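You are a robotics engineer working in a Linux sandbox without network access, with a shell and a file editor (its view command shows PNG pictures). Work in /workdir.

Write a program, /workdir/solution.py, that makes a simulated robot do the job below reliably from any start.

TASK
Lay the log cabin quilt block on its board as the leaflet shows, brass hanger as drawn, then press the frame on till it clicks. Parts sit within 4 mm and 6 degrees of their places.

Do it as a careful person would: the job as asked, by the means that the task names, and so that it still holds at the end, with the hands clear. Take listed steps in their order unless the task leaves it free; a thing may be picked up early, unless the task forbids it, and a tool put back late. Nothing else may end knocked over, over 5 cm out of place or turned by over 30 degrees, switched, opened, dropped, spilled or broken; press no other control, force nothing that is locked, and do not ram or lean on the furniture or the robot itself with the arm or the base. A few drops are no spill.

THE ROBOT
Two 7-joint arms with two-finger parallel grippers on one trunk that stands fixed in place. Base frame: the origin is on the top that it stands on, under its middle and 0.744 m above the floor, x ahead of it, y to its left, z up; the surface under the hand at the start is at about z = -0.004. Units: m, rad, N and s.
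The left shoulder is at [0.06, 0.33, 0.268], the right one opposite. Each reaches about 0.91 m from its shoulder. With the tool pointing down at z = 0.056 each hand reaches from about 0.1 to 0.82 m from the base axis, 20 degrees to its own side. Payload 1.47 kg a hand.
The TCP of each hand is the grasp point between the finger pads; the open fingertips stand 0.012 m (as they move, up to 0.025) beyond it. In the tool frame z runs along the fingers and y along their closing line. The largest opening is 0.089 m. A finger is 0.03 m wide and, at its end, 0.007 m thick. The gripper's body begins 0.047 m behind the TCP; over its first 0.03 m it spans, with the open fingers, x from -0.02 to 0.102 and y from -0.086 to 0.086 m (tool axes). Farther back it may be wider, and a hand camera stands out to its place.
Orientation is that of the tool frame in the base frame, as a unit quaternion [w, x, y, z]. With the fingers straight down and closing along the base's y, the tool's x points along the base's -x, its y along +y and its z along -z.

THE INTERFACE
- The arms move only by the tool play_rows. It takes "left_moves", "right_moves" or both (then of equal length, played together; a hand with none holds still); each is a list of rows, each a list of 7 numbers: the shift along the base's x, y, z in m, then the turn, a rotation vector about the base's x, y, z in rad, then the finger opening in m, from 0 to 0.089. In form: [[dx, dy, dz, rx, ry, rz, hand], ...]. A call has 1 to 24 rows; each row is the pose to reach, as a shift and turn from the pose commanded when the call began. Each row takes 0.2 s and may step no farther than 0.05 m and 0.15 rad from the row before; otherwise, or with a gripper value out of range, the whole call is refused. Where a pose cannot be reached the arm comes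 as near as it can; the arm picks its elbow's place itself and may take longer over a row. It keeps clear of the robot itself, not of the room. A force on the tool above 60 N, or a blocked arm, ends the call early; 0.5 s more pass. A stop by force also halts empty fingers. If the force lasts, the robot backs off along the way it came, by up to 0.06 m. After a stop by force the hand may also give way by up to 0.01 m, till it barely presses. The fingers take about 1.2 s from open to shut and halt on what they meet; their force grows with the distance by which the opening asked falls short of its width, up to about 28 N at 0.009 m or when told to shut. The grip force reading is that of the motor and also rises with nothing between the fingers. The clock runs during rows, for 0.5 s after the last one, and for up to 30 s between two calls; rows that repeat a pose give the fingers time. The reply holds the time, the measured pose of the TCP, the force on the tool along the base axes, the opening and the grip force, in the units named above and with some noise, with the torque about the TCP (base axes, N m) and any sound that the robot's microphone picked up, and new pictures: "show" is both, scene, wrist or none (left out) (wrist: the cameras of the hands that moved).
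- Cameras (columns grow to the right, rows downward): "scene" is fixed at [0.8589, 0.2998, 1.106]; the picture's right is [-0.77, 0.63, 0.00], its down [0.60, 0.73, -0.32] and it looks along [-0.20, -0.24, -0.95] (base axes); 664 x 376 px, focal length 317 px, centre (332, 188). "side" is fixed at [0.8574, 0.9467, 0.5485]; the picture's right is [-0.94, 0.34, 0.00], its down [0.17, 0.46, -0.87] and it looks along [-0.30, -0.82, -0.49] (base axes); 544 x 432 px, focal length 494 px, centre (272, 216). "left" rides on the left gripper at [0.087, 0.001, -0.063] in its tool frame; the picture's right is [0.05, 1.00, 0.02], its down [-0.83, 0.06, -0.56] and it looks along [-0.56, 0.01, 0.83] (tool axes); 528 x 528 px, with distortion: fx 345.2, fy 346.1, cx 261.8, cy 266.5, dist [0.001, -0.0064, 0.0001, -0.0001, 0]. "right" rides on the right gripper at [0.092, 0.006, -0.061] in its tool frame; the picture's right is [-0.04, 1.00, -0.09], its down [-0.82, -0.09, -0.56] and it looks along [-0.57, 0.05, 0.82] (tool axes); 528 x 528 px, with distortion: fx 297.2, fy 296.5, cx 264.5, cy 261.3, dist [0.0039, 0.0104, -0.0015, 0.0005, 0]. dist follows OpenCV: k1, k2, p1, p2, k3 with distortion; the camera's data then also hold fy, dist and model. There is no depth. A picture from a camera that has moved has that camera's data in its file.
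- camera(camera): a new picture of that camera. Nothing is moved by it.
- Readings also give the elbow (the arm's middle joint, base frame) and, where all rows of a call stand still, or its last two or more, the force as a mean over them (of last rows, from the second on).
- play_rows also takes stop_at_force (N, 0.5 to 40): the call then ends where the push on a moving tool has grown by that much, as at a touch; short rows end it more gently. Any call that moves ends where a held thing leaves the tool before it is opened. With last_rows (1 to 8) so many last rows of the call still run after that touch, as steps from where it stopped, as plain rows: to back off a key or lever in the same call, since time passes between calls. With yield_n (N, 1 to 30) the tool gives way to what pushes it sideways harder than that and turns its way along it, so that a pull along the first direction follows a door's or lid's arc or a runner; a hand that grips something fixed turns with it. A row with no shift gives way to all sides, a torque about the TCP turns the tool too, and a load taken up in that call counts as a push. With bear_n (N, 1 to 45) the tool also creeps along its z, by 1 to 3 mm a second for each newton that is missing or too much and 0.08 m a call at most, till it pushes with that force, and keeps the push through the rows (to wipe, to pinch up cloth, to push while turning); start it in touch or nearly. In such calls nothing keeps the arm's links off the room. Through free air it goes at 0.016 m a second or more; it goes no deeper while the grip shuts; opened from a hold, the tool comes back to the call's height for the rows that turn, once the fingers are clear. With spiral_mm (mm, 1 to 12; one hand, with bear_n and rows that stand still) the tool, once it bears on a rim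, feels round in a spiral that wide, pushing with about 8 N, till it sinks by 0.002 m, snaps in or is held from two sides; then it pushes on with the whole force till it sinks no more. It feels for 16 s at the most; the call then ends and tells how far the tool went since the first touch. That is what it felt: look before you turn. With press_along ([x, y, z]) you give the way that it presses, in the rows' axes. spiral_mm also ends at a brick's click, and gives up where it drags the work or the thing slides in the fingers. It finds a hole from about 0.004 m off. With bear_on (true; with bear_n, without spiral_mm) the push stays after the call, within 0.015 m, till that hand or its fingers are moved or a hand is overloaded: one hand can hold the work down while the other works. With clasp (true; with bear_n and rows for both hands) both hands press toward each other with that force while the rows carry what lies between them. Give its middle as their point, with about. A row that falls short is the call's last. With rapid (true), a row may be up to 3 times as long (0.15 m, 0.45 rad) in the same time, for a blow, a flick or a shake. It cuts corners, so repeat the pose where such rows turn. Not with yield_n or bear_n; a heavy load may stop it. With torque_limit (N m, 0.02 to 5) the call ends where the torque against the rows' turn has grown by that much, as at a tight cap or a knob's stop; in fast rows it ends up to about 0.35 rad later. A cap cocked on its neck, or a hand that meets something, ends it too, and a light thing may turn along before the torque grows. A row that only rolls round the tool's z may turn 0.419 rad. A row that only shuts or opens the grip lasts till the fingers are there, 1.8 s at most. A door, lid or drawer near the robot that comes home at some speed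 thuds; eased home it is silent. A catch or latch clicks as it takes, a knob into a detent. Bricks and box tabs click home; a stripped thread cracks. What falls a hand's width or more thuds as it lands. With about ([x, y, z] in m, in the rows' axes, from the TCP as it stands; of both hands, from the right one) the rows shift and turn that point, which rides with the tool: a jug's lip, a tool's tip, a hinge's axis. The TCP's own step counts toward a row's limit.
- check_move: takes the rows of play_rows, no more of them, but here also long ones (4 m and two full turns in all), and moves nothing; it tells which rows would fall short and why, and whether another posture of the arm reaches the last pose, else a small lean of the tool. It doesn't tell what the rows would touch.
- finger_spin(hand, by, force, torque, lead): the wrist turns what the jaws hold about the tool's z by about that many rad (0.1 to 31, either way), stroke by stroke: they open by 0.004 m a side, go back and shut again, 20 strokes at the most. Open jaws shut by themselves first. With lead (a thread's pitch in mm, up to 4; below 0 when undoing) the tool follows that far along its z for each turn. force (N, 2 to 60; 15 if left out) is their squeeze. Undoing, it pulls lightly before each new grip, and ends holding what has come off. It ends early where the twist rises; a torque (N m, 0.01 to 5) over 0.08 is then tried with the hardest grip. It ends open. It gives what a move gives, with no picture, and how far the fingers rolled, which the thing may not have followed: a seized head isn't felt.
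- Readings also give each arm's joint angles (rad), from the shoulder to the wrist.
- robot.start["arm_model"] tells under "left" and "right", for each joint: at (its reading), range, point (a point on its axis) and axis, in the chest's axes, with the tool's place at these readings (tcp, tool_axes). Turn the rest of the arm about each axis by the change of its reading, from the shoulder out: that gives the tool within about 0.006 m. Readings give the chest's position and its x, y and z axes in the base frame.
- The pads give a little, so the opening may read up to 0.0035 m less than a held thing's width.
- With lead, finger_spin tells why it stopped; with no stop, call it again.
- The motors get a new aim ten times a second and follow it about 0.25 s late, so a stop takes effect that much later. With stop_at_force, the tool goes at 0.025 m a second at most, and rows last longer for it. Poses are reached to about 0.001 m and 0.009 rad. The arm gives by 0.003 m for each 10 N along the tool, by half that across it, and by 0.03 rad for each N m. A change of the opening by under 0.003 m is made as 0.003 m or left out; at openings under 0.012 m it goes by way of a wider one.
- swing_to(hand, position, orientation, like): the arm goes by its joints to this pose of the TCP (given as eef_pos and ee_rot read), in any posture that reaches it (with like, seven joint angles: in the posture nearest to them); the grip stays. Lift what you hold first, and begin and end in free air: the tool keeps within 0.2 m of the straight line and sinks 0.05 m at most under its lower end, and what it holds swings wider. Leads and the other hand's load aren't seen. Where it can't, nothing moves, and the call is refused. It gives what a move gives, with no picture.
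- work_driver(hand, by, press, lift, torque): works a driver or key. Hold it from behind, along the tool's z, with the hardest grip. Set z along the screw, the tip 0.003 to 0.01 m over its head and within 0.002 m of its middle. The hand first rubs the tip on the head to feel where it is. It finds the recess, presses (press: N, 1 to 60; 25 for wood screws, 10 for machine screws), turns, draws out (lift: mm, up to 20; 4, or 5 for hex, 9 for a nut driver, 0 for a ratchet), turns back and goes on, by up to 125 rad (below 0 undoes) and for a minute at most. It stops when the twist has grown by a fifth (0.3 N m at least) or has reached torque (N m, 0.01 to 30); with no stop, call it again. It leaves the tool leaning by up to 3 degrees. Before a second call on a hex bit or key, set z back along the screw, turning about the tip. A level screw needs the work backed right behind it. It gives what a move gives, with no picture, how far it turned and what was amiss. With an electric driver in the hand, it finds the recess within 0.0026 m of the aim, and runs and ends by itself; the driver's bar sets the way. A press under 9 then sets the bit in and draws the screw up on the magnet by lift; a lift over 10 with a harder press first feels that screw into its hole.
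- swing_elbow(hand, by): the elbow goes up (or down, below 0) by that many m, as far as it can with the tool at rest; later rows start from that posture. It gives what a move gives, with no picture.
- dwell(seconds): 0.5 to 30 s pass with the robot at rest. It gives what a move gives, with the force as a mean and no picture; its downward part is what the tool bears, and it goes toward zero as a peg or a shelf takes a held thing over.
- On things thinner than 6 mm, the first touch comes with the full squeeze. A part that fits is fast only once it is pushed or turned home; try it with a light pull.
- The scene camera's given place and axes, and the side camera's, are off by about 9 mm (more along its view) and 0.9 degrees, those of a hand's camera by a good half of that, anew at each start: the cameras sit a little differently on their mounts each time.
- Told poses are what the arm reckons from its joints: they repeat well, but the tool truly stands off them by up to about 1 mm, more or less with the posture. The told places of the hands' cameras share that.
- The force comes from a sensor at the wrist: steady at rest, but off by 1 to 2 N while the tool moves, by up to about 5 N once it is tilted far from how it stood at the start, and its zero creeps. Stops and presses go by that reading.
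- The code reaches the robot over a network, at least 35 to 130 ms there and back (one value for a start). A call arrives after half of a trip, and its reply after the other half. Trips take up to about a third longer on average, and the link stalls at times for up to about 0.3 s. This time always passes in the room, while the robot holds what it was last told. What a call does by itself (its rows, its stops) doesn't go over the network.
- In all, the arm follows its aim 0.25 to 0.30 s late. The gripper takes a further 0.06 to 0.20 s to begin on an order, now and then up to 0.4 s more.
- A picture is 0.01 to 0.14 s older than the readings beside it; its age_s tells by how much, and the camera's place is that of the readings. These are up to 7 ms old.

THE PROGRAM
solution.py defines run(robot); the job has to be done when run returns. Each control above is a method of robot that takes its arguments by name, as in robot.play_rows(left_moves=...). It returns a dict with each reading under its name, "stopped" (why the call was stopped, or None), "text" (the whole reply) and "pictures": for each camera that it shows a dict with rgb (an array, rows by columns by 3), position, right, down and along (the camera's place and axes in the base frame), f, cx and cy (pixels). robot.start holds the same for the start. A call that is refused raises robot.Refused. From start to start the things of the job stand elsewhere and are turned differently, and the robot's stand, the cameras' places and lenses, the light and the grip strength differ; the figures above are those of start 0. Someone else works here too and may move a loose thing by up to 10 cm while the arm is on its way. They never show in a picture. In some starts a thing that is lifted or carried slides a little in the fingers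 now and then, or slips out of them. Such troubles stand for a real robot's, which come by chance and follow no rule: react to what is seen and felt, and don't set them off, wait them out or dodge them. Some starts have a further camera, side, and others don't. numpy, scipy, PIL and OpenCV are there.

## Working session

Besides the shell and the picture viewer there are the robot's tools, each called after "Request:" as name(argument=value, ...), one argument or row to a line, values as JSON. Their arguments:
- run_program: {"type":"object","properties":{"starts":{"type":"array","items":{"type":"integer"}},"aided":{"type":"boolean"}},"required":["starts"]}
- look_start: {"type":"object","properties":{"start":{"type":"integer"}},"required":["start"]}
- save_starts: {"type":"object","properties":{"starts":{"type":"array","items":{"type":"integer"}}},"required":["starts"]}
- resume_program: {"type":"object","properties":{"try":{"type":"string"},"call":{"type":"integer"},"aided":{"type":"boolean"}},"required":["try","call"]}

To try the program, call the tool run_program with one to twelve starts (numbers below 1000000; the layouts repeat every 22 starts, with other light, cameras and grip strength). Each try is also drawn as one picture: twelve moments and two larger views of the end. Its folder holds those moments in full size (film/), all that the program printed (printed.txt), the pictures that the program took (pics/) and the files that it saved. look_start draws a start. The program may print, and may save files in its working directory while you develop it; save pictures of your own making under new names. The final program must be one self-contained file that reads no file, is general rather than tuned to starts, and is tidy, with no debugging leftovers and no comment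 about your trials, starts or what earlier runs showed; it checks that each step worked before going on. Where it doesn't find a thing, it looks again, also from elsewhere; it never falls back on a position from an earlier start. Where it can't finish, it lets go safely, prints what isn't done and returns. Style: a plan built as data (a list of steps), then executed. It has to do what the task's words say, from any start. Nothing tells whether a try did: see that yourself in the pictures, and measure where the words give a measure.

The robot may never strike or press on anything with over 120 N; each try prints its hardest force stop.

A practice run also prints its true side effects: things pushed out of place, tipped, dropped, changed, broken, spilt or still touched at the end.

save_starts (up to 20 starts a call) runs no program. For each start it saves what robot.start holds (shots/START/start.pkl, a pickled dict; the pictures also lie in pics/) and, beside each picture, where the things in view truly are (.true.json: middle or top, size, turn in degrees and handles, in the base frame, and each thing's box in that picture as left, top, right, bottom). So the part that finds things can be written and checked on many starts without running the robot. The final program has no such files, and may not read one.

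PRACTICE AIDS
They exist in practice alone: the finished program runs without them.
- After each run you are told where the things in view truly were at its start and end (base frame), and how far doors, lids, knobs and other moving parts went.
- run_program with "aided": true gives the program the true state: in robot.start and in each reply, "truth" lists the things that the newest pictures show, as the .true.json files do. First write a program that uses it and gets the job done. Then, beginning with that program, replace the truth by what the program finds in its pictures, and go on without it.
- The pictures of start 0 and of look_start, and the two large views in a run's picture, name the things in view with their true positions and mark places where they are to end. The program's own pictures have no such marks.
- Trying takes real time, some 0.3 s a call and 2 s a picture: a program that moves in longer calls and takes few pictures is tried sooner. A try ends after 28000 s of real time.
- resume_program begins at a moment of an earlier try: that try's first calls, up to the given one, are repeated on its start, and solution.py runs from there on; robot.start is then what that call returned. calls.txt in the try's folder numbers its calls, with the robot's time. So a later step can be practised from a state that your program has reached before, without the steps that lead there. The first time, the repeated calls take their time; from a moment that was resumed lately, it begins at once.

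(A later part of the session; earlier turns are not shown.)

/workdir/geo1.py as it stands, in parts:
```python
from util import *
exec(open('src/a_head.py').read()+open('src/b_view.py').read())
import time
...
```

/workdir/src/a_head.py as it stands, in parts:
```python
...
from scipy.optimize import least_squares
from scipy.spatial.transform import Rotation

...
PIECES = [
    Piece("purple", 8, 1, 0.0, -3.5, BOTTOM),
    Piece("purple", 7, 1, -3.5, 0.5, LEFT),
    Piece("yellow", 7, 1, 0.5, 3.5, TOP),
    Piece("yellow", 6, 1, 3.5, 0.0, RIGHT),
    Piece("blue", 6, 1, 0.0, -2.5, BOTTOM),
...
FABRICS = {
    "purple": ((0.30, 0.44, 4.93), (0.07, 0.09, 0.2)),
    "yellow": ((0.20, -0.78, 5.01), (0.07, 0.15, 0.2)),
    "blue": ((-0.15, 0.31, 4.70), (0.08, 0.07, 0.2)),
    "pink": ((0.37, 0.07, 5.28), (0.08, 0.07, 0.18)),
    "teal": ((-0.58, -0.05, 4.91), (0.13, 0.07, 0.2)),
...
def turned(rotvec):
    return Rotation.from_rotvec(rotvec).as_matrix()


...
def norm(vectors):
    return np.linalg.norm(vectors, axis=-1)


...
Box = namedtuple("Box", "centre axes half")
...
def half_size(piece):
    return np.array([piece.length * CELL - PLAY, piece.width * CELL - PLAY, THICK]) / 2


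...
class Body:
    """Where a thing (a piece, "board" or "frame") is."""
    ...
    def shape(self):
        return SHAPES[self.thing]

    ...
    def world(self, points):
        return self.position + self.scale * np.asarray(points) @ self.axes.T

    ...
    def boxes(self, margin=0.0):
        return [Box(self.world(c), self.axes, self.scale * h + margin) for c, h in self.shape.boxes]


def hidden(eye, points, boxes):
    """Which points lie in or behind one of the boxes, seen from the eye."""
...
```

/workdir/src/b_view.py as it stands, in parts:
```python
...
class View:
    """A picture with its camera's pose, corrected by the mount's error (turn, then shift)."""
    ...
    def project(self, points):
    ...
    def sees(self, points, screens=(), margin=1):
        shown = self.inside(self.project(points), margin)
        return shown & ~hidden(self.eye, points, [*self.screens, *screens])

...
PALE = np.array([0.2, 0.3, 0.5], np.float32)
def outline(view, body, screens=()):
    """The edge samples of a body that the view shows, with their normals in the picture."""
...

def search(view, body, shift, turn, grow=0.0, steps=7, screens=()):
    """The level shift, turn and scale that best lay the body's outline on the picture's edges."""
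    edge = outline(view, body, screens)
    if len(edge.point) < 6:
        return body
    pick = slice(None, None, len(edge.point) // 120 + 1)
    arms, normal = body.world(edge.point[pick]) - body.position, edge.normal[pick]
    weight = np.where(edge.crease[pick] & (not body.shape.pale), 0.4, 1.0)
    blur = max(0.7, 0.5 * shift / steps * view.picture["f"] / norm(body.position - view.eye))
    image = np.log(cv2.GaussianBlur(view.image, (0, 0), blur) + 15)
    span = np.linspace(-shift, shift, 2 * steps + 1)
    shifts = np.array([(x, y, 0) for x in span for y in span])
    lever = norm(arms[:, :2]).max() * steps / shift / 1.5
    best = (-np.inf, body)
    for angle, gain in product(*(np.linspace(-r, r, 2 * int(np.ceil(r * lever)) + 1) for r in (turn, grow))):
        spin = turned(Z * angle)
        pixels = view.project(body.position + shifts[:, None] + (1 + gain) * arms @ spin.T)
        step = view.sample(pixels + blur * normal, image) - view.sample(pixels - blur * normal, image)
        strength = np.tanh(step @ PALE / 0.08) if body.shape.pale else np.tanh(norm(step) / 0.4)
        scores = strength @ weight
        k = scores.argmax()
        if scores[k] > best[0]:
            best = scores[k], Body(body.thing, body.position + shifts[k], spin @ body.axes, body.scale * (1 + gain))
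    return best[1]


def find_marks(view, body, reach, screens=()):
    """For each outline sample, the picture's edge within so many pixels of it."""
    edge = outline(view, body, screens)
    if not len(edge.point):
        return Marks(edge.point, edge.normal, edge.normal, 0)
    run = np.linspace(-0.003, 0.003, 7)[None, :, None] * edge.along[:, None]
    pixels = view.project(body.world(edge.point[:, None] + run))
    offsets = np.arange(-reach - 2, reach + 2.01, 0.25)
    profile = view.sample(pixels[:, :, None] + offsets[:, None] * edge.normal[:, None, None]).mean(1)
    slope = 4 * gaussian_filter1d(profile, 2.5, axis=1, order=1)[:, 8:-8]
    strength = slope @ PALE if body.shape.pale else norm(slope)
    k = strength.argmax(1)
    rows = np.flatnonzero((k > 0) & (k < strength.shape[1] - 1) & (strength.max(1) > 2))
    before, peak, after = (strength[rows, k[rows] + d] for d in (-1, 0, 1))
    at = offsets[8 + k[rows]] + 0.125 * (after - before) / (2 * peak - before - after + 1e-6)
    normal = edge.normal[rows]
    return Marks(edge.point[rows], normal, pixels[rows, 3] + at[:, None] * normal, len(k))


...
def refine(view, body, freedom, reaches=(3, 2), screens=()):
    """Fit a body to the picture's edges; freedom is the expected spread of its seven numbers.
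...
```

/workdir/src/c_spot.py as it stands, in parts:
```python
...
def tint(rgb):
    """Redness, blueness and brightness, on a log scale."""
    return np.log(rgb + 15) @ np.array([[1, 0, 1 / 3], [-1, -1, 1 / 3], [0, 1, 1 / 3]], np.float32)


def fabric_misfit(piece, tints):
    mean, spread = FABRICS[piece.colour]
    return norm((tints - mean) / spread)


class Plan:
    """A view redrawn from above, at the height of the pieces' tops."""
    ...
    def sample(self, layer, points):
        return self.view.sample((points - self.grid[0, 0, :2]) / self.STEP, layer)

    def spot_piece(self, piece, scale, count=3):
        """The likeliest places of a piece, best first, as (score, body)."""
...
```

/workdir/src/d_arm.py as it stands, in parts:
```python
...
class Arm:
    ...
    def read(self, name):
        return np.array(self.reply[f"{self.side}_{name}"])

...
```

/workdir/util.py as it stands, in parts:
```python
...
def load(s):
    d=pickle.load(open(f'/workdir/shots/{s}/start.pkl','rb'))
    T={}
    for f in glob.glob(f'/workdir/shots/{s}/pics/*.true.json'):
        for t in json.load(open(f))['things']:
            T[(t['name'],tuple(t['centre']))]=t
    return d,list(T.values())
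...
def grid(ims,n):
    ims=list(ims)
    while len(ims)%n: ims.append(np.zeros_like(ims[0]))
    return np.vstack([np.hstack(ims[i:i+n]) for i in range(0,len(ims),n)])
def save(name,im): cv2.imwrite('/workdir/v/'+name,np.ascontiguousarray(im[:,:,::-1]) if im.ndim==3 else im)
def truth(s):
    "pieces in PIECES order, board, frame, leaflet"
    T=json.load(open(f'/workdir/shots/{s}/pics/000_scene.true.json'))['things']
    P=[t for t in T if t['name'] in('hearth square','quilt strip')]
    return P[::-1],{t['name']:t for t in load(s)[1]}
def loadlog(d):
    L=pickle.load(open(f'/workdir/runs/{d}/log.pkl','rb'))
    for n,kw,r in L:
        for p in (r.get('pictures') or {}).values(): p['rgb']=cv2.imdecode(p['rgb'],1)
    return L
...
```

View /workdir/start0/pics/000_scene.png

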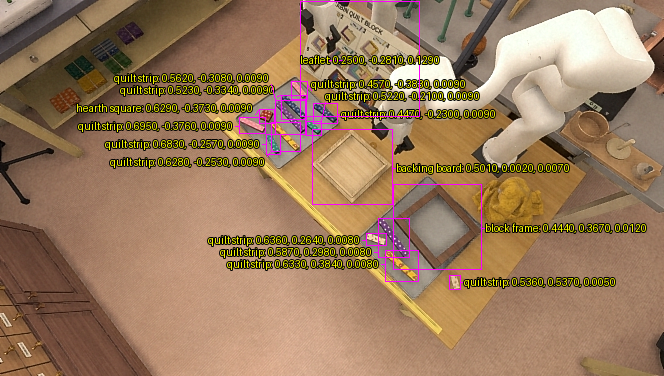

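View /workdir/start0/pics/000_left.png

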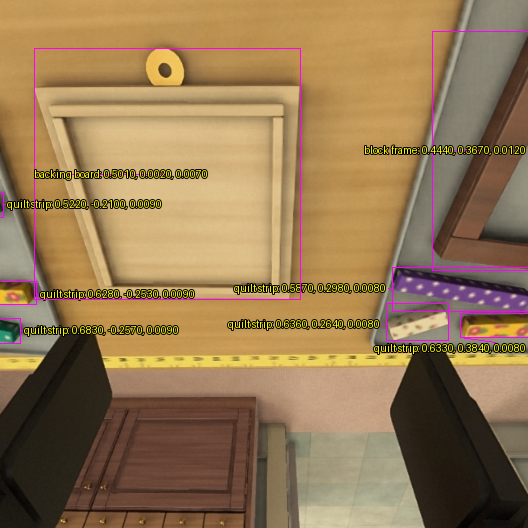

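```bash
cd /workdir && ls -t v | head -30; ls runs/004_start0/pics runs/005_start0/pics runs/003_start7/pics | grep png | tr '\n' ' '; cat runs/008_start7/dbg.txt | cut -c1-150 | head -60
```

```text
a.png
b.png
scene3.png
scene2.png
scene1.png
scene0.png
000_left.png 000_right.png 000_scene.png 000_side.png 000_left.png 000_right.png 000_scene.png 000_side.png 005_right.png 007_right.png 009_right.png 012_right.png 014_right.png 016_right.png 020_left.png 022_left.png 025_left.png 027_left.png 030_left.png 032_left.png 036_side.png 040_left.png 042_left.png 000_left.png 000_right.png 000_scene.png 000_side.png 005_left.png 008_left.png 010_left.png 013_left.png 015_left.png 017_left.png 023_left.png 029_left.png 035_left.png 041_left.png 047_left.png 077_left.png 081_left.png 086_left.png 092_left.png 094_left.png 095_side.png 098_left.png 102_right.png [2 5s] [-1.307 -0.382 -0.033  1.983 -0.012  1.541  0.014]
[4 10s] [-1.286 -0.382 -0.051  1.981 -0.017  1.543  0.017]
[5 10s] 0.7465084195137024 [ 0.6026 -0.0038  0.    ]
[8 18s] cal left 1.1034317016601562 [ 0.5813 -0.0066  0.0004] 1.0395 0.9083333333333333 [ 0.094  0.71   0.654  1.127 -0.414  1.428  1.634]
[10 20s] cal left 1.150033950805664 [ 0.585  -0.008   0.0004] 1.0384999999999998 0.9183098591549296 [ 0.168  0.703  0.531  1.337 -0.361  1.194  2.452]
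[12 24s] cal left 1.0630463361740112 [ 0.5799 -0.0021  0.0009] 1.0333333333333332 0.9348441926345609 [-0.094  0.742  0.857  1.51  -0.592  1.164  0.799
[14 27s] cal left 1.0889594554901123 [0.5825 0.0017 0.0006] 1.0395 0.9222222222222223 [-0.035  0.763  1.094  1.377 -0.672  1.395 -0.218]
[16 29s] cal left 1.0398927927017212 [ 0.5867  0.0015 -0.0006] 1.0436666666666665 0.8805555555555555 [-0.175  0.927  1.175  1.417 -0.852  1.353 -1.035
[18 32s] cal left 1.0644254684448242 [ 0.5884 -0.0028  0.0005] 1.0384999999999998 0.9277777777777778 [ 0.047  0.974  1.225  1.119 -0.888  1.564 -1.803
[21 38s] survey
[23 41s] survey
[25 44s] frame
[27 47s] piece 2
[29 51s] piece 4
[31 53s] piece 11
[36 65s] cal right 1.0243821144104004 [ 0.5779 -0.0037 -0.0003] 1.05 0.9888888888888889 [ 0.112  0.689  0.813  1.232 -0.485  1.412 -1.176]
[38 67s] cal right 0.9604139924049377 [ 0.5794 -0.008  -0.0001] 1.05 0.9194444444444444 [ 0.016  0.803  0.892  1.365 -0.627  1.271 -1.918]
[40 71s] cal right 0.9202385544776917 [ 0.5806  0.0017 -0.0003] 1.05 0.9583333333333334 [ 0.119  0.595  0.606  1.595 -0.37   1.07  -0.229]
[42 74s] cal right 1.0569852590560913 [ 0.5867  0.0016 -0.    ] 1.05 0.9527777777777777 [ 0.152  0.525  0.408  1.4   -0.213  1.262  0.712]
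[44 77s] cal right 1.028493881225586 [ 0.5894 -0.0028 -0.0002] 1.05 0.9861111111111112 [ 0.353  0.599  0.264  1.435 -0.168  1.131  1.58 ]
[46 79s] cal right 0.9847882986068726 [ 0.5883 -0.008   0.0009] 1.04475 0.9583333333333334 [ 0.387  0.653  0.098  1.155 -0.059  1.335  2.225]
[48 83s] survey
[50 86s] survey
[52 88s] piece 0
[54 90s] piece 3
[56 92s] piece 7
[58 94s] piece 10
[61 100s] piece 12
```

```bash
cd /workdir && python -c "
from util import *
ims=[cv2.imread(f'runs/004_start0/pics/{n}_right.png')[:,:,::-1] for n in ('005','007','009','012','014','016')]
save('a.png',grid(ims,3))
L=loadlog('008_start7')
ims=[list(L[i][2]['pictures'].values())[0]['rgb'] for i in (21,25,27,48,50,52)]
save('b.png',grid(ims,3))
"
```

```text
(no output)
```

View /workdir/v/a.png

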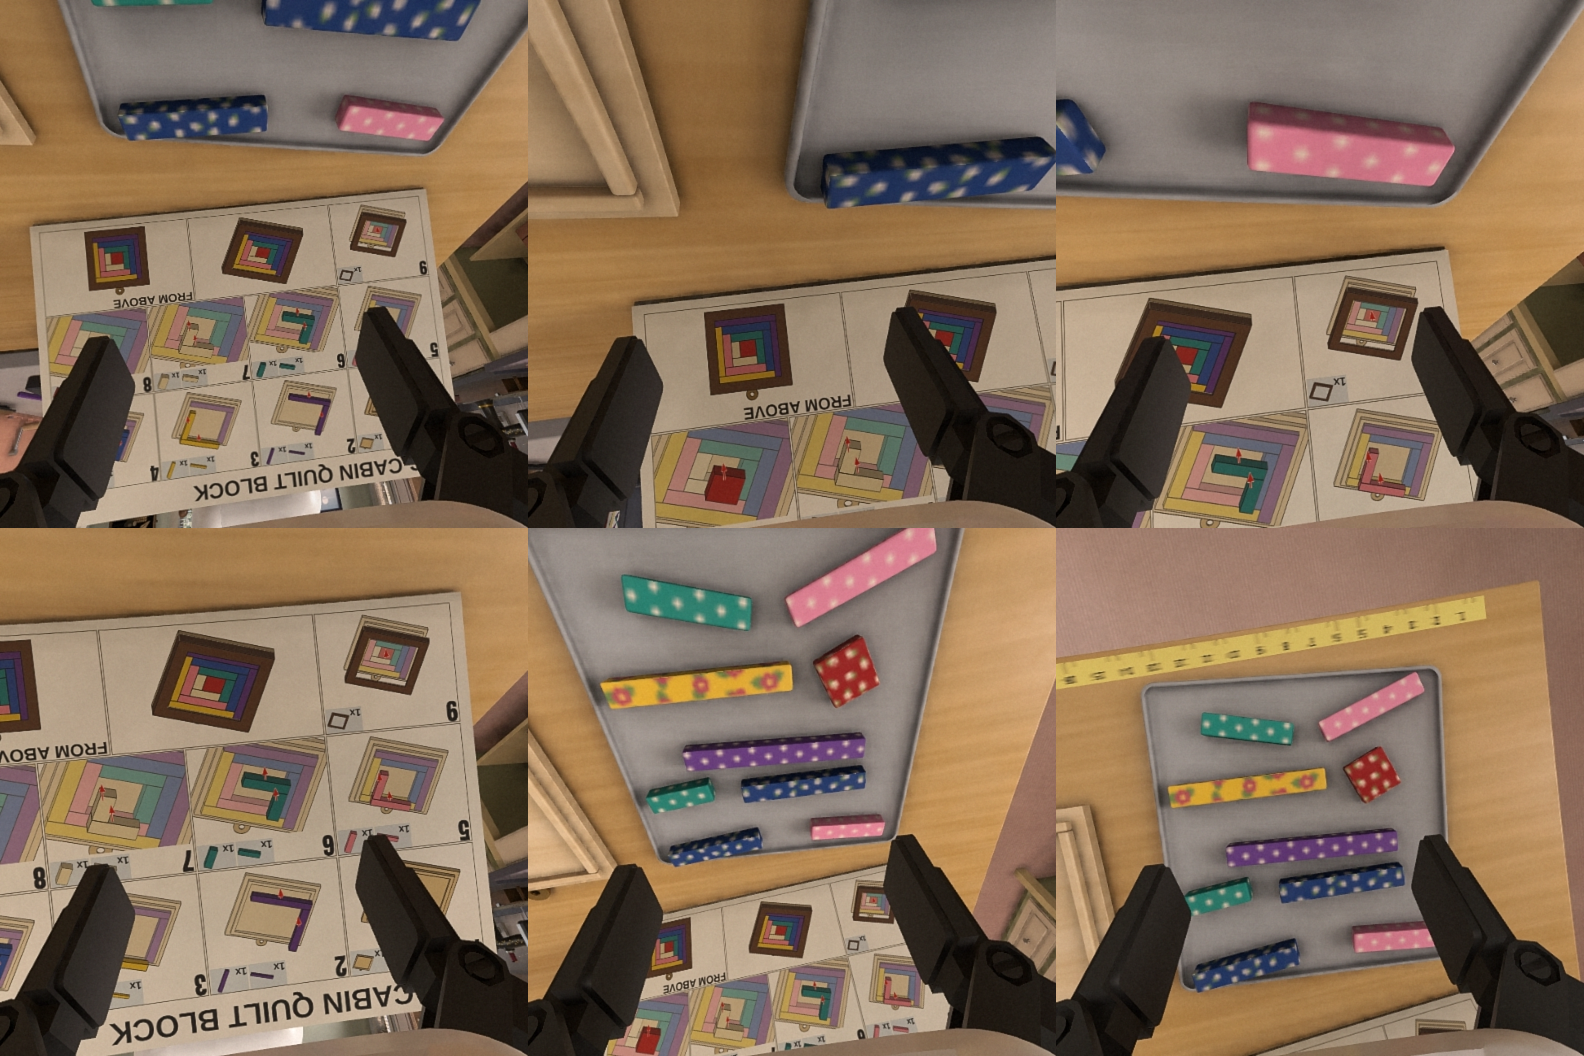

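View /workdir/v/b.png

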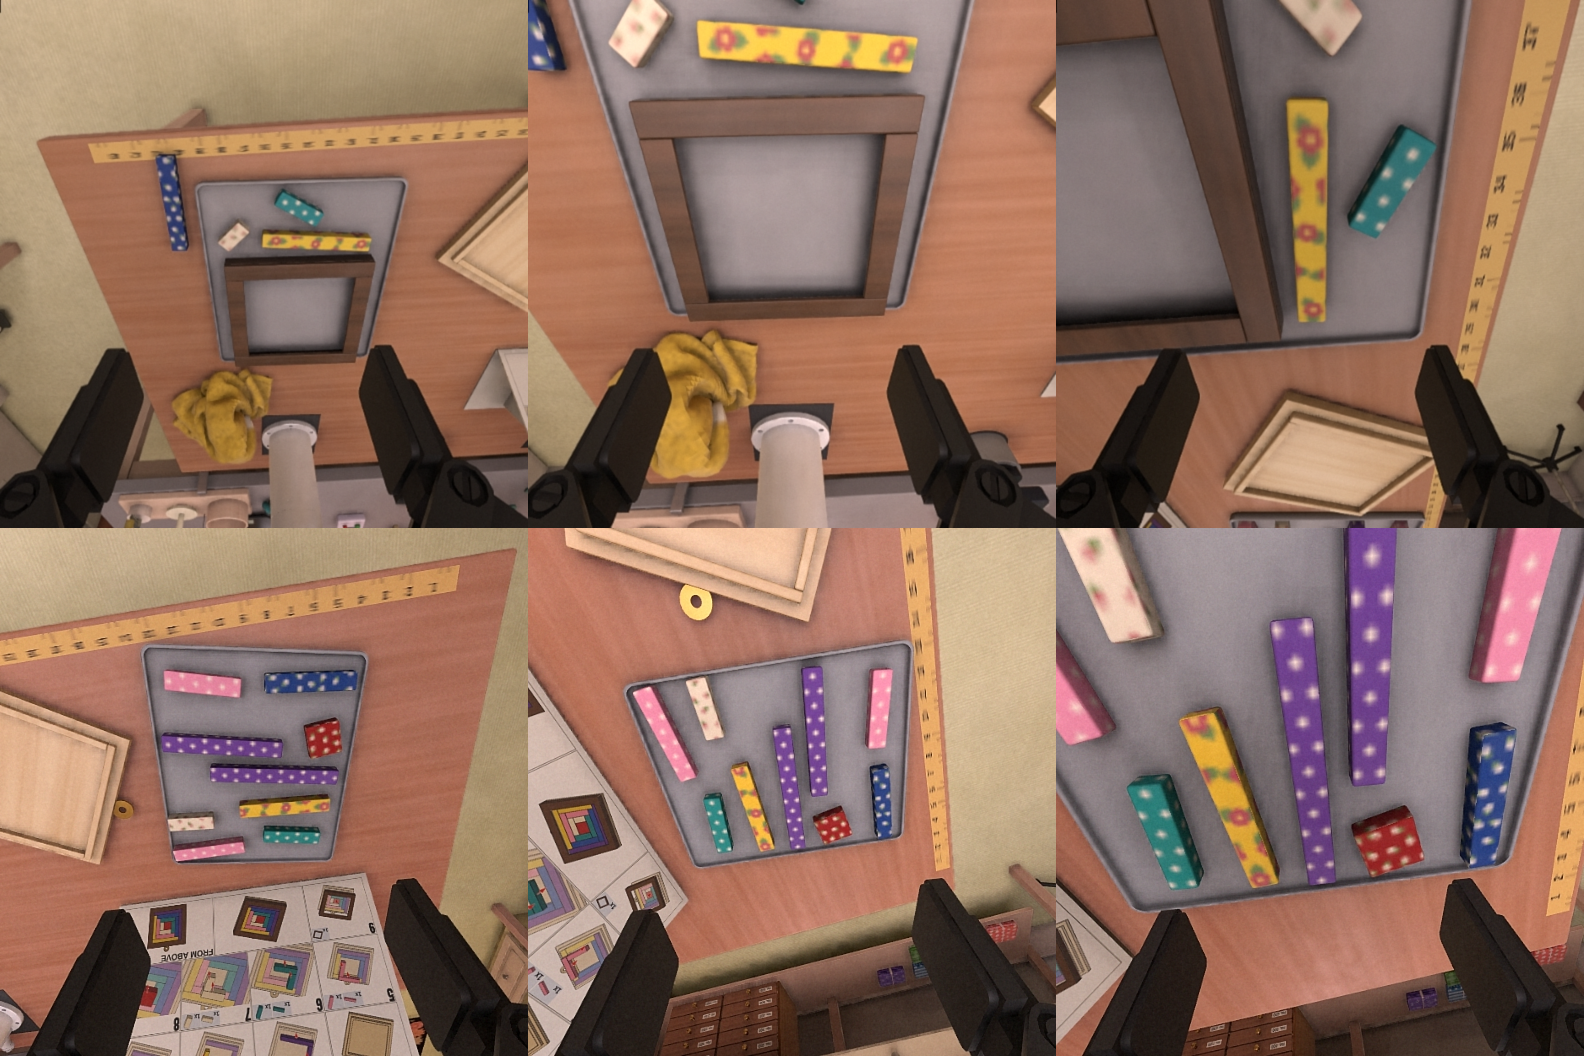

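```bash
cd /workdir && cat > t_gap.py <<'EOF'
from util import *
exec(''.join(open('src/'+f).read() for f in('a_head.py',)))
def dist(pts,box):
    q=abs((pts-box.centre)@box.axes)[...,:2]-box.half[:2]
    return norm(np.maximum(q,0))+np.minimum(q.max(-1),0)
for s in range(22):
    P,O=truth(s); F=O['block frame']; sc=F['size'][0]/.2; d,_=load(s)
    B=[Body(q,np.array(t['centre']),turned(Z*np.radians(t['yaw'])),sc) for q,t in zip(PIECES,P)]
    fr=Body('frame',np.array(F['centre']),turned(Z*np.radians(F['yaw'])),sc)
    out=[]
    def room(b,others,u):
        h=half_size(b.thing); g=np.arange(0,.03,.0005)
        pts=np.array([[b.world([u+x/sc,sg*(h[1]+y/sc),0]) for x in np.linspace(-.016,.016,9) for sg in(1,-1)] for y in g])
        r=[(g[np.argmax(np.r_[(dist(pts,bx)<0).any(1)[:-1],True])]-(0.004 if o.thing=='frame' else 0),o.thing=='frame') for o in others for bx in o.boxes()]
        return min(r)
    for i,b in enumerate(B):
        r0=room(b,B[i+1:]+[fr],0)
        if r0[0]<.012:
            h=half_size(b.thing); rs=[(room(b,B[i+1:]+[fr],u)[0],u) for u in np.linspace(-h[0]+.012,h[0]-.012,11)]
            out.append(f"{b.thing.colour}{b.thing.length}:{r0[0]*1e3:.0f}{'F' if r0[1] else ''}->{max(rs)[0]*1e3:.0f}@{max(rs)[1]*1e3:.0f}")
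    sh={k:np.array(d['chest position'])+d['arm_model'][k]['point'][0] for k in('left','right')}
    bc=np.array(O['backing board']['centre']); R={k:norm((bc-v)[:2]) for k,v in sh.items()}
    rr=np.array([[norm((b.position-sh[k])[:2]) for k in sh] for b in B])
    print(s,'s%.2f'%sc,'board',bc[:2],'L%.2f R%.2f'%tuple(R.values()),'pc min-arm r %.2f-%.2f'%(rr.min(1).min(),rr.min(1).max()),'frL %.2f'%norm((fr.position-sh['left'])[:2]),'ftilt',F['tilt'],out)
EOF
python t_gap.py
```

```text
0 s1.06 board [0.501 0.002] L0.55 R0.55 pc min-arm r 0.40-0.64 frL 0.39 ftilt 0 []Traceback (most recent call last):
  File "/workdir/t_gap.py", line 22, in <module>
    bc=np.array(O['backing board']['centre']); R={k:norm((bc-v)[:2]) for k,v in sh.items()}
                ~^^^^^^^^^^^^^^^^^
KeyError: 'backing board'
```

```bash
cd /workdir && python - <<'EOF'
import re
s=open('t_gap.py').read()
s=s.replace("P,O=truth(s);","P,O=truth(s); O={**(truth(s+22)[1] if s<20 else {}),**O};").replace("O['backing board']['centre']","O.get('backing board',{'centre':[9,9,9]})['centre']")
open('t_gap.py','w').write(s)
EOF
python t_gap.py; python -c "
from util import *
d,_=load(0); print(d['arm_model']['left']); print(truth(1)[1].keys())"
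```

```text
0 s1.06 board [0.501 0.002] L0.55 R0.55 pc min-arm r 0.40-0.64 frL 0.39 ftilt 0 []
1 s1.07 board [9 9] L12.45 R12.92 pc min-arm r 0.39-0.65 frL 0.46 ftilt 0 []
2 s0.92 board [0.569 0.117] L0.55 R0.68 pc min-arm r 0.37-0.66 frL 0.46 ftilt 0 []
3 s1.03 board [0.58  0.188] L0.54 R0.73 pc min-arm r 0.47-0.68 frL 0.42 ftilt 0 ['purple7:11F->11@58']
4 s0.97 board [0.514 0.033] L0.54 R0.58 pc min-arm r 0.39-0.63 frL 0.39 ftilt 0 []
5 s0.97 board [9 9] L12.45 R12.92 pc min-arm r 0.33-0.63 frL 0.43 ftilt 0 ['cream2:11F->12@2']
6 s1.00 board [0.5   0.093] L0.50 R0.61 pc min-arm r 0.36-0.68 frL 0.47 ftilt 0 []
7 s1.05 board [ 0.578 -0.014] L0.62 R0.61 pc min-arm r 0.40-0.63 frL 0.38 ftilt 0 []
8 s0.96 board [0.562 0.242] L0.51 R0.76 pc min-arm r 0.42-0.68 frL 0.49 ftilt 0 []
9 s1.01 board [0.566 0.142] L0.54 R0.69 pc min-arm r 0.37-0.65 frL 0.45 ftilt 0 []
10 s0.96 board [0.509 0.069] L0.52 R0.60 pc min-arm r 0.39-0.63 frL 0.39 ftilt 0 []
11 s1.04 board [0.575 0.101] L0.56 R0.67 pc min-arm r 0.35-0.69 frL 0.46 ftilt 0 []
12 s1.06 board [0.56  0.165] L0.53 R0.70 pc min-arm r 0.44-0.67 frL 0.43 ftilt 0 []
13 s0.96 board [0.573 0.057] L0.58 R0.64 pc min-arm r 0.41-0.64 frL 0.47 ftilt 0 []
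14 s1.00 board [0.495 0.048] L0.52 R0.58 pc min-arm r 0.38-0.59 frL 0.42 ftilt 0 []
15 s1.02 board [0.536 0.096] L0.53 R0.64 pc min-arm r 0.39-0.60 frL 0.38 ftilt 0 []
16 s0.94 board [9 9] L12.45 R12.92 pc min-arm r 0.44-0.70 frL 0.49 ftilt 0 []
17 s0.99 board [0.522 0.033] L0.55 R0.59 pc min-arm r 0.38-0.65 frL 0.45 ftilt 0 []
18 s1.06 board [9 9] L12.45 R12.92 pc min-arm r 0.39-0.64 frL 0.40 ftilt 0 ['purple7:4F->4@58']
19 s0.94 board [ 0.291 -0.215] L0.59 R0.26 pc min-arm r 0.18-0.42 frL 0.26 ftilt 0 []
20 s0.95 board [0.572 0.019] L0.60 R0.62 pc min-arm r 0.36-0.65 frL 0.43 ftilt 0 []
21 s0.98 board [0.465 0.233] L0.42 R0.69 pc min-arm r 0.46-0.69 frL 0.43 ftilt 0 []
{'at': [0.43197, -0.01693, 0.13369, 1.98636, 0.00192, 1.17251, -2.57733], 'range': [[-3.05433, 3.05433], [-2.02458, 2.05949], [-3.05433, 3.05433], [-0.05236, 3.15905], [-3.05433, 3.05433], [-1.65806, 3.10669], [-3.05433, 3.05433]], 'point': [[0.06, 0.33, 0.0], [0.06, 0.33, 0.0], [0.0555, 0.3321, 0.293], [0.0998, 0.3039, 0.2939], [0.3917, 0.1187, 0.2323], [0.3917, 0.1187, 0.2323], [0.4559, 0.0781, 0.1353]], 'axis': [[0.0, 0.0, -1.0], [0.4187, 0.9081, 0.0], [0.0154, -0.0071, -0.9999], [0.536, 0.8442, 0.0023], [-0.7784, 0.4932, 0.3883], [0.5354, 0.8446, 0.0004], [0.0001, -0.0006, 1.0]], 'slides': [False, False, False, False, False, False, False], 'tcp': [0.4559, 0.0782, -0.0145], 'tool_axes': [[-1.0, 0.0006, 0.0001], [0.0006, 1.0, 0.0006], [-0.0001, 0.0006, -1.0]]}
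dict_keys(['hearth square', 'quilt strip', 'block frame', 'strip tray', 'leaflet'])
```

```bash
cd /workdir && python - <<'EOF'
s=open('src/b_view.py').read()
old=s[s.index("def search("):s.index("def find_marks")]
new='''def search(view, body, shift, turn, grow=0.0, steps=7, screens=(), plane=np.eye(3)):
    """The shift, turn and scale that best lay the body's outline on the picture's edges.

    It shifts along the plane's first two axes and turns about its third."""
    edge = outline(view, body, screens)
    if len(edge.point) < 6:
        return body
    pick = slice(None, None, len(edge.point) // 120 + 1)
    arms, normal = body.world(edge.point[pick]) - body.position, edge.normal[pick]
    weight = np.where(edge.crease[pick] & (not body.shape.pale), 0.4, 1.0)
    blur = max(0.7, 0.5 * shift / steps * view.picture["f"] / norm(body.position - view.eye))
    image = np.log(cv2.GaussianBlur(view.image, (0, 0), blur) + 15)
    span = np.linspace(-shift, shift, 2 * steps + 1)
    shifts = np.array(list(product(span, span, [0]))) @ plane.T
    lever = norm(arms).max() * steps / shift / 1.5
    best = (-np.inf, body)
    for angle, gain in product(*(np.linspace(-r, r, 2 * int(np.ceil(r * lever)) + 1) for r in (turn, grow))):
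        spin = turned(plane[:, 2] * angle)
        pixels = view.project(body.position + shifts[:, None] + (1 + gain) * arms @ spin.T)
        step = view.sample(pixels + blur * normal, image) - view.sample(pixels - blur * normal, image)
        strength = np.tanh(step @ PALE / 0.08) if body.shape.pale else np.tanh(norm(step) / 0.4)
        scores = strength @ weight
        k = scores.argmax()
        if scores[k] > best[0]:
            best = scores[k], Body(body.thing, body.position + shifts[k], spin @ body.axes, body.scale * (1 + gain))
    return best[1]


'''
open('src/b_view.py','w').write(s.replace(old,new))
s=open('src/c_spot.py').read()
s+='''

def clearness(view, body):
    """How clearly a patch of patterned fabric ends just at this piece's outline, up to 1."""
    half = half_size(body.thing)
    grid = np.array(list(product(*(np.arange(-h - 0.03, h + 0.03, 0.0015) for h in half[:2]), half[2:])))
    grid = grid[view.sees(body.world(grid))]
    if not len(grid):
        return 0.0
    tints = tint(view.sample(view.project(body.world(grid))))
    beyond = 2 * body.world(grid) - view.eye

    def covered(longer, wider):
        return hidden(view.eye, beyond, [Box(body.position, body.axes, body.scale * half + [longer, wider, 0])])

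    top = (abs(grid[:, :2]) < half[:2] - 0.0015).all(1)
    around = ~covered(0.002, 0.002)
    inner = [top & (sign * grid[:, k] > half[k] - 0.009) for k in (0, 1) for sign in (1, -1)]
    outer = [around & covered(*grown) & (sign * grid[:, k] > 0)
             for k, grown in enumerate([(0.009, -0.002), (-0.002, 0.008)]) for sign in (1, -1)]
    if min(part.sum() for part in inner + outer) < 8:
        return 0.0

    def likeness(part):
        own, other = (np.exp(-cdist(tints[part], tints[pool][::pool.sum() // 300 + 1], "sqeuclidean",
                                    w=[400, 400, 200])).mean(1) + 1e-5 for pool in (top, np.any(outer, 0)))
        return np.mean(own / (own + other))

    return float(min(map(likeness, inner)) - max(map(likeness, outer))), tints[top]
'''
open('src/c_spot.py','w').write(s)
s=open('src/a_head.py').read()
s=s.replace("from scipy.spatial.transform","from scipy.spatial.distance import cdist\nfrom scipy.spatial.transform")
open('src/a_head.py','w').write(s)
EOF
cat > t_pc.py <<'EOF'
from util import *
import time,sys
exec(''.join(open('src/'+f).read() for f in('a_head.py','b_view.py','c_spot.py')))
D=pickle.load(open('data.pkl','rb')); kinds=sys.argv[1:]
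R=[];n=0;t0=time.time()
for d in D:
    if d['c'] not in kinds or not d['out']: continue
    v=View(d['p'],screens=[Box(*b) for b in d['fb']]); P=np.array([o[1] for o in d['out']]); c=(P.min(0)+P.max(0))/2; c[2]=d['z']+.019
    plan=Plan(v,c,.3); n+=1
    for i,pos,yaw,col in d['out']:
        sl=norm((pos-v.eye)[:2])/(v.eye-pos)[2]
        if sl>1.2: continue
        got=False
        for s,b in plan.spot_piece(PIECES[i],d['sc']):
            b=search(v,b,0.008,0.06,steps=5); b,q=refine(v,b,[.005,.005,.003,0,0,.05,0]); c=clearness(v,b)
            if c==0: continue
            ok=norm((b.position-pos)[:2])<.016; got|=ok; t=c[1]
            R.append((d['s'],i,ok,s,q,c[0],fabric_misfit(PIECES[i],t.mean(0)),*t.std(0),sl))
        if not got: R.append((d['s'],i,1,0,0,0,0,0,0,0,sl))
R=np.array(R); np.save('R.npy',R); np.set_printoptions(precision=2,suppress=True,linewidth=200)
for k in FABRICS:
    m=np.array([PIECES[int(i)].colour==k for i in R[:,1]]); g=R[m&(R[:,2]==1)]; b=R[m&(R[:,2]==0)]; miss=(g[:,3]==0).sum(); g=g[g[:,3]>0]
    print(k,len(g),'miss',miss,'clear',np.percentile(g[:,5],[0,5,20,50]),'share',np.percentile(g[:,4],[0,5,50]),'std',np.percentile(g[:,7:10],5,axis=0),np.median(g[:,7:10],0),'BAD',len(b),np.sort(b[:,5])[-4:])
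print((time.time()-t0)/n)
EOF
python t_pc.py left right survey piece
```

```text
purple 112 miss 2 clear [-0.27  0.37  0.88  0.98] share [0.45 0.65 0.89] std [0.08 0.13 0.14] [0.09 0.16 0.16] BAD 203 [0.59 0.6  0.69 0.76]
yellow 68 miss 16 clear [0.15 0.75 0.95 0.99] share [0.44 0.63 0.92] std [0.09 0.19 0.06] [0.11 0.27 0.08] BAD 105 [0.51 0.53 0.55 0.6 ]
blue 97 miss 0 clear [-0.69  0.63  0.85  0.9 ] share [0.46 0.57 0.78] std [0.08 0.15 0.22] [0.1  0.18 0.25] BAD 155 [0.51 0.55 0.71 0.79]
pink 102 miss 5 clear [0.73 0.99 1.   1.  ] share [0.58 0.61 0.87] std [0.06 0.02 0.04] [0.07 0.03 0.05] BAD 196 [0.44 0.44 0.5  0.51]
teal 100 miss 1 clear [0.9  0.99 0.99 1.  ] share [0.5  0.66 0.85] std [0.19 0.01 0.14] [0.24 0.01 0.17] BAD 162 [0.56 0.57 0.58 0.85]
cream 63 miss 5 clear [0.26 0.53 1.   1.  ] share [0.48 0.61 0.81] std [0.02 0.02 0.06] [0.03 0.02 0.08] BAD 113 [0.49 0.52 0.52 0.96]
red 55 miss 0 clear [0.14 0.94 0.98 1.  ] share [0.61 0.66 0.78] std [0.21 0.04 0.22] [0.26 0.06 0.26] BAD 61 [0.44 0.45 0.67 0.89]
1.3544533833736132
```

```bash
cd /workdir && cat >> util.py <<'EOF'
def draw(v,bodies,outline,col=(0,255,0),im=None,k=1):
    im=cv2.resize(v.picture['rgb'],None,fx=k,fy=k,interpolation=cv2.INTER_CUBIC) if im is None else im
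    for b in bodies:
        for p in v.project(b.world(outline(v,b).point)): cv2.circle(im,tuple(np.round(((p+.5)*k-.5)*16).astype(int).tolist()),12,col,-1,cv2.LINE_AA,4)
    return im
def crop(im,p,r,size,label=''):
    c=cv2.resize(cv2.getRectSubPix(im,(2*r,2*r),tuple(map(float,p))),(size,size))
    for th,co in((3,(0,0,0)),(1,(255,255,255))): cv2.putText(c,label,(2,12),0,.4,co,th)
    return c
EOF
python - <<'EOF'
s=open('/workdir/t_pc.py').read()
s=s.replace("R=[];","R=[];C=[];").replace("        if not got: R","""            if (ok and c[0]<.7) or (not ok and c[0]>.62): C.append(crop(draw(v,[b],outline),v.project(b.position),90,200,f"{d['s']} {PIECES[i][:2]} {'T' if ok else 'BAD'} {c[0]:.2f}"))
        if not got: C.append(crop(v.picture['rgb'],v.project(pos),90,200,f"{d['s']} {PIECES[i][:2]} miss"))
        if not got: R""")+"\nsave('a.png',grid(C[:56],8))\n"
open('/workdir/t_pc.py','w').write(s)
EOF
python t_pc.py left right survey piece | tail -1
```

```text
1.428881390755918
```

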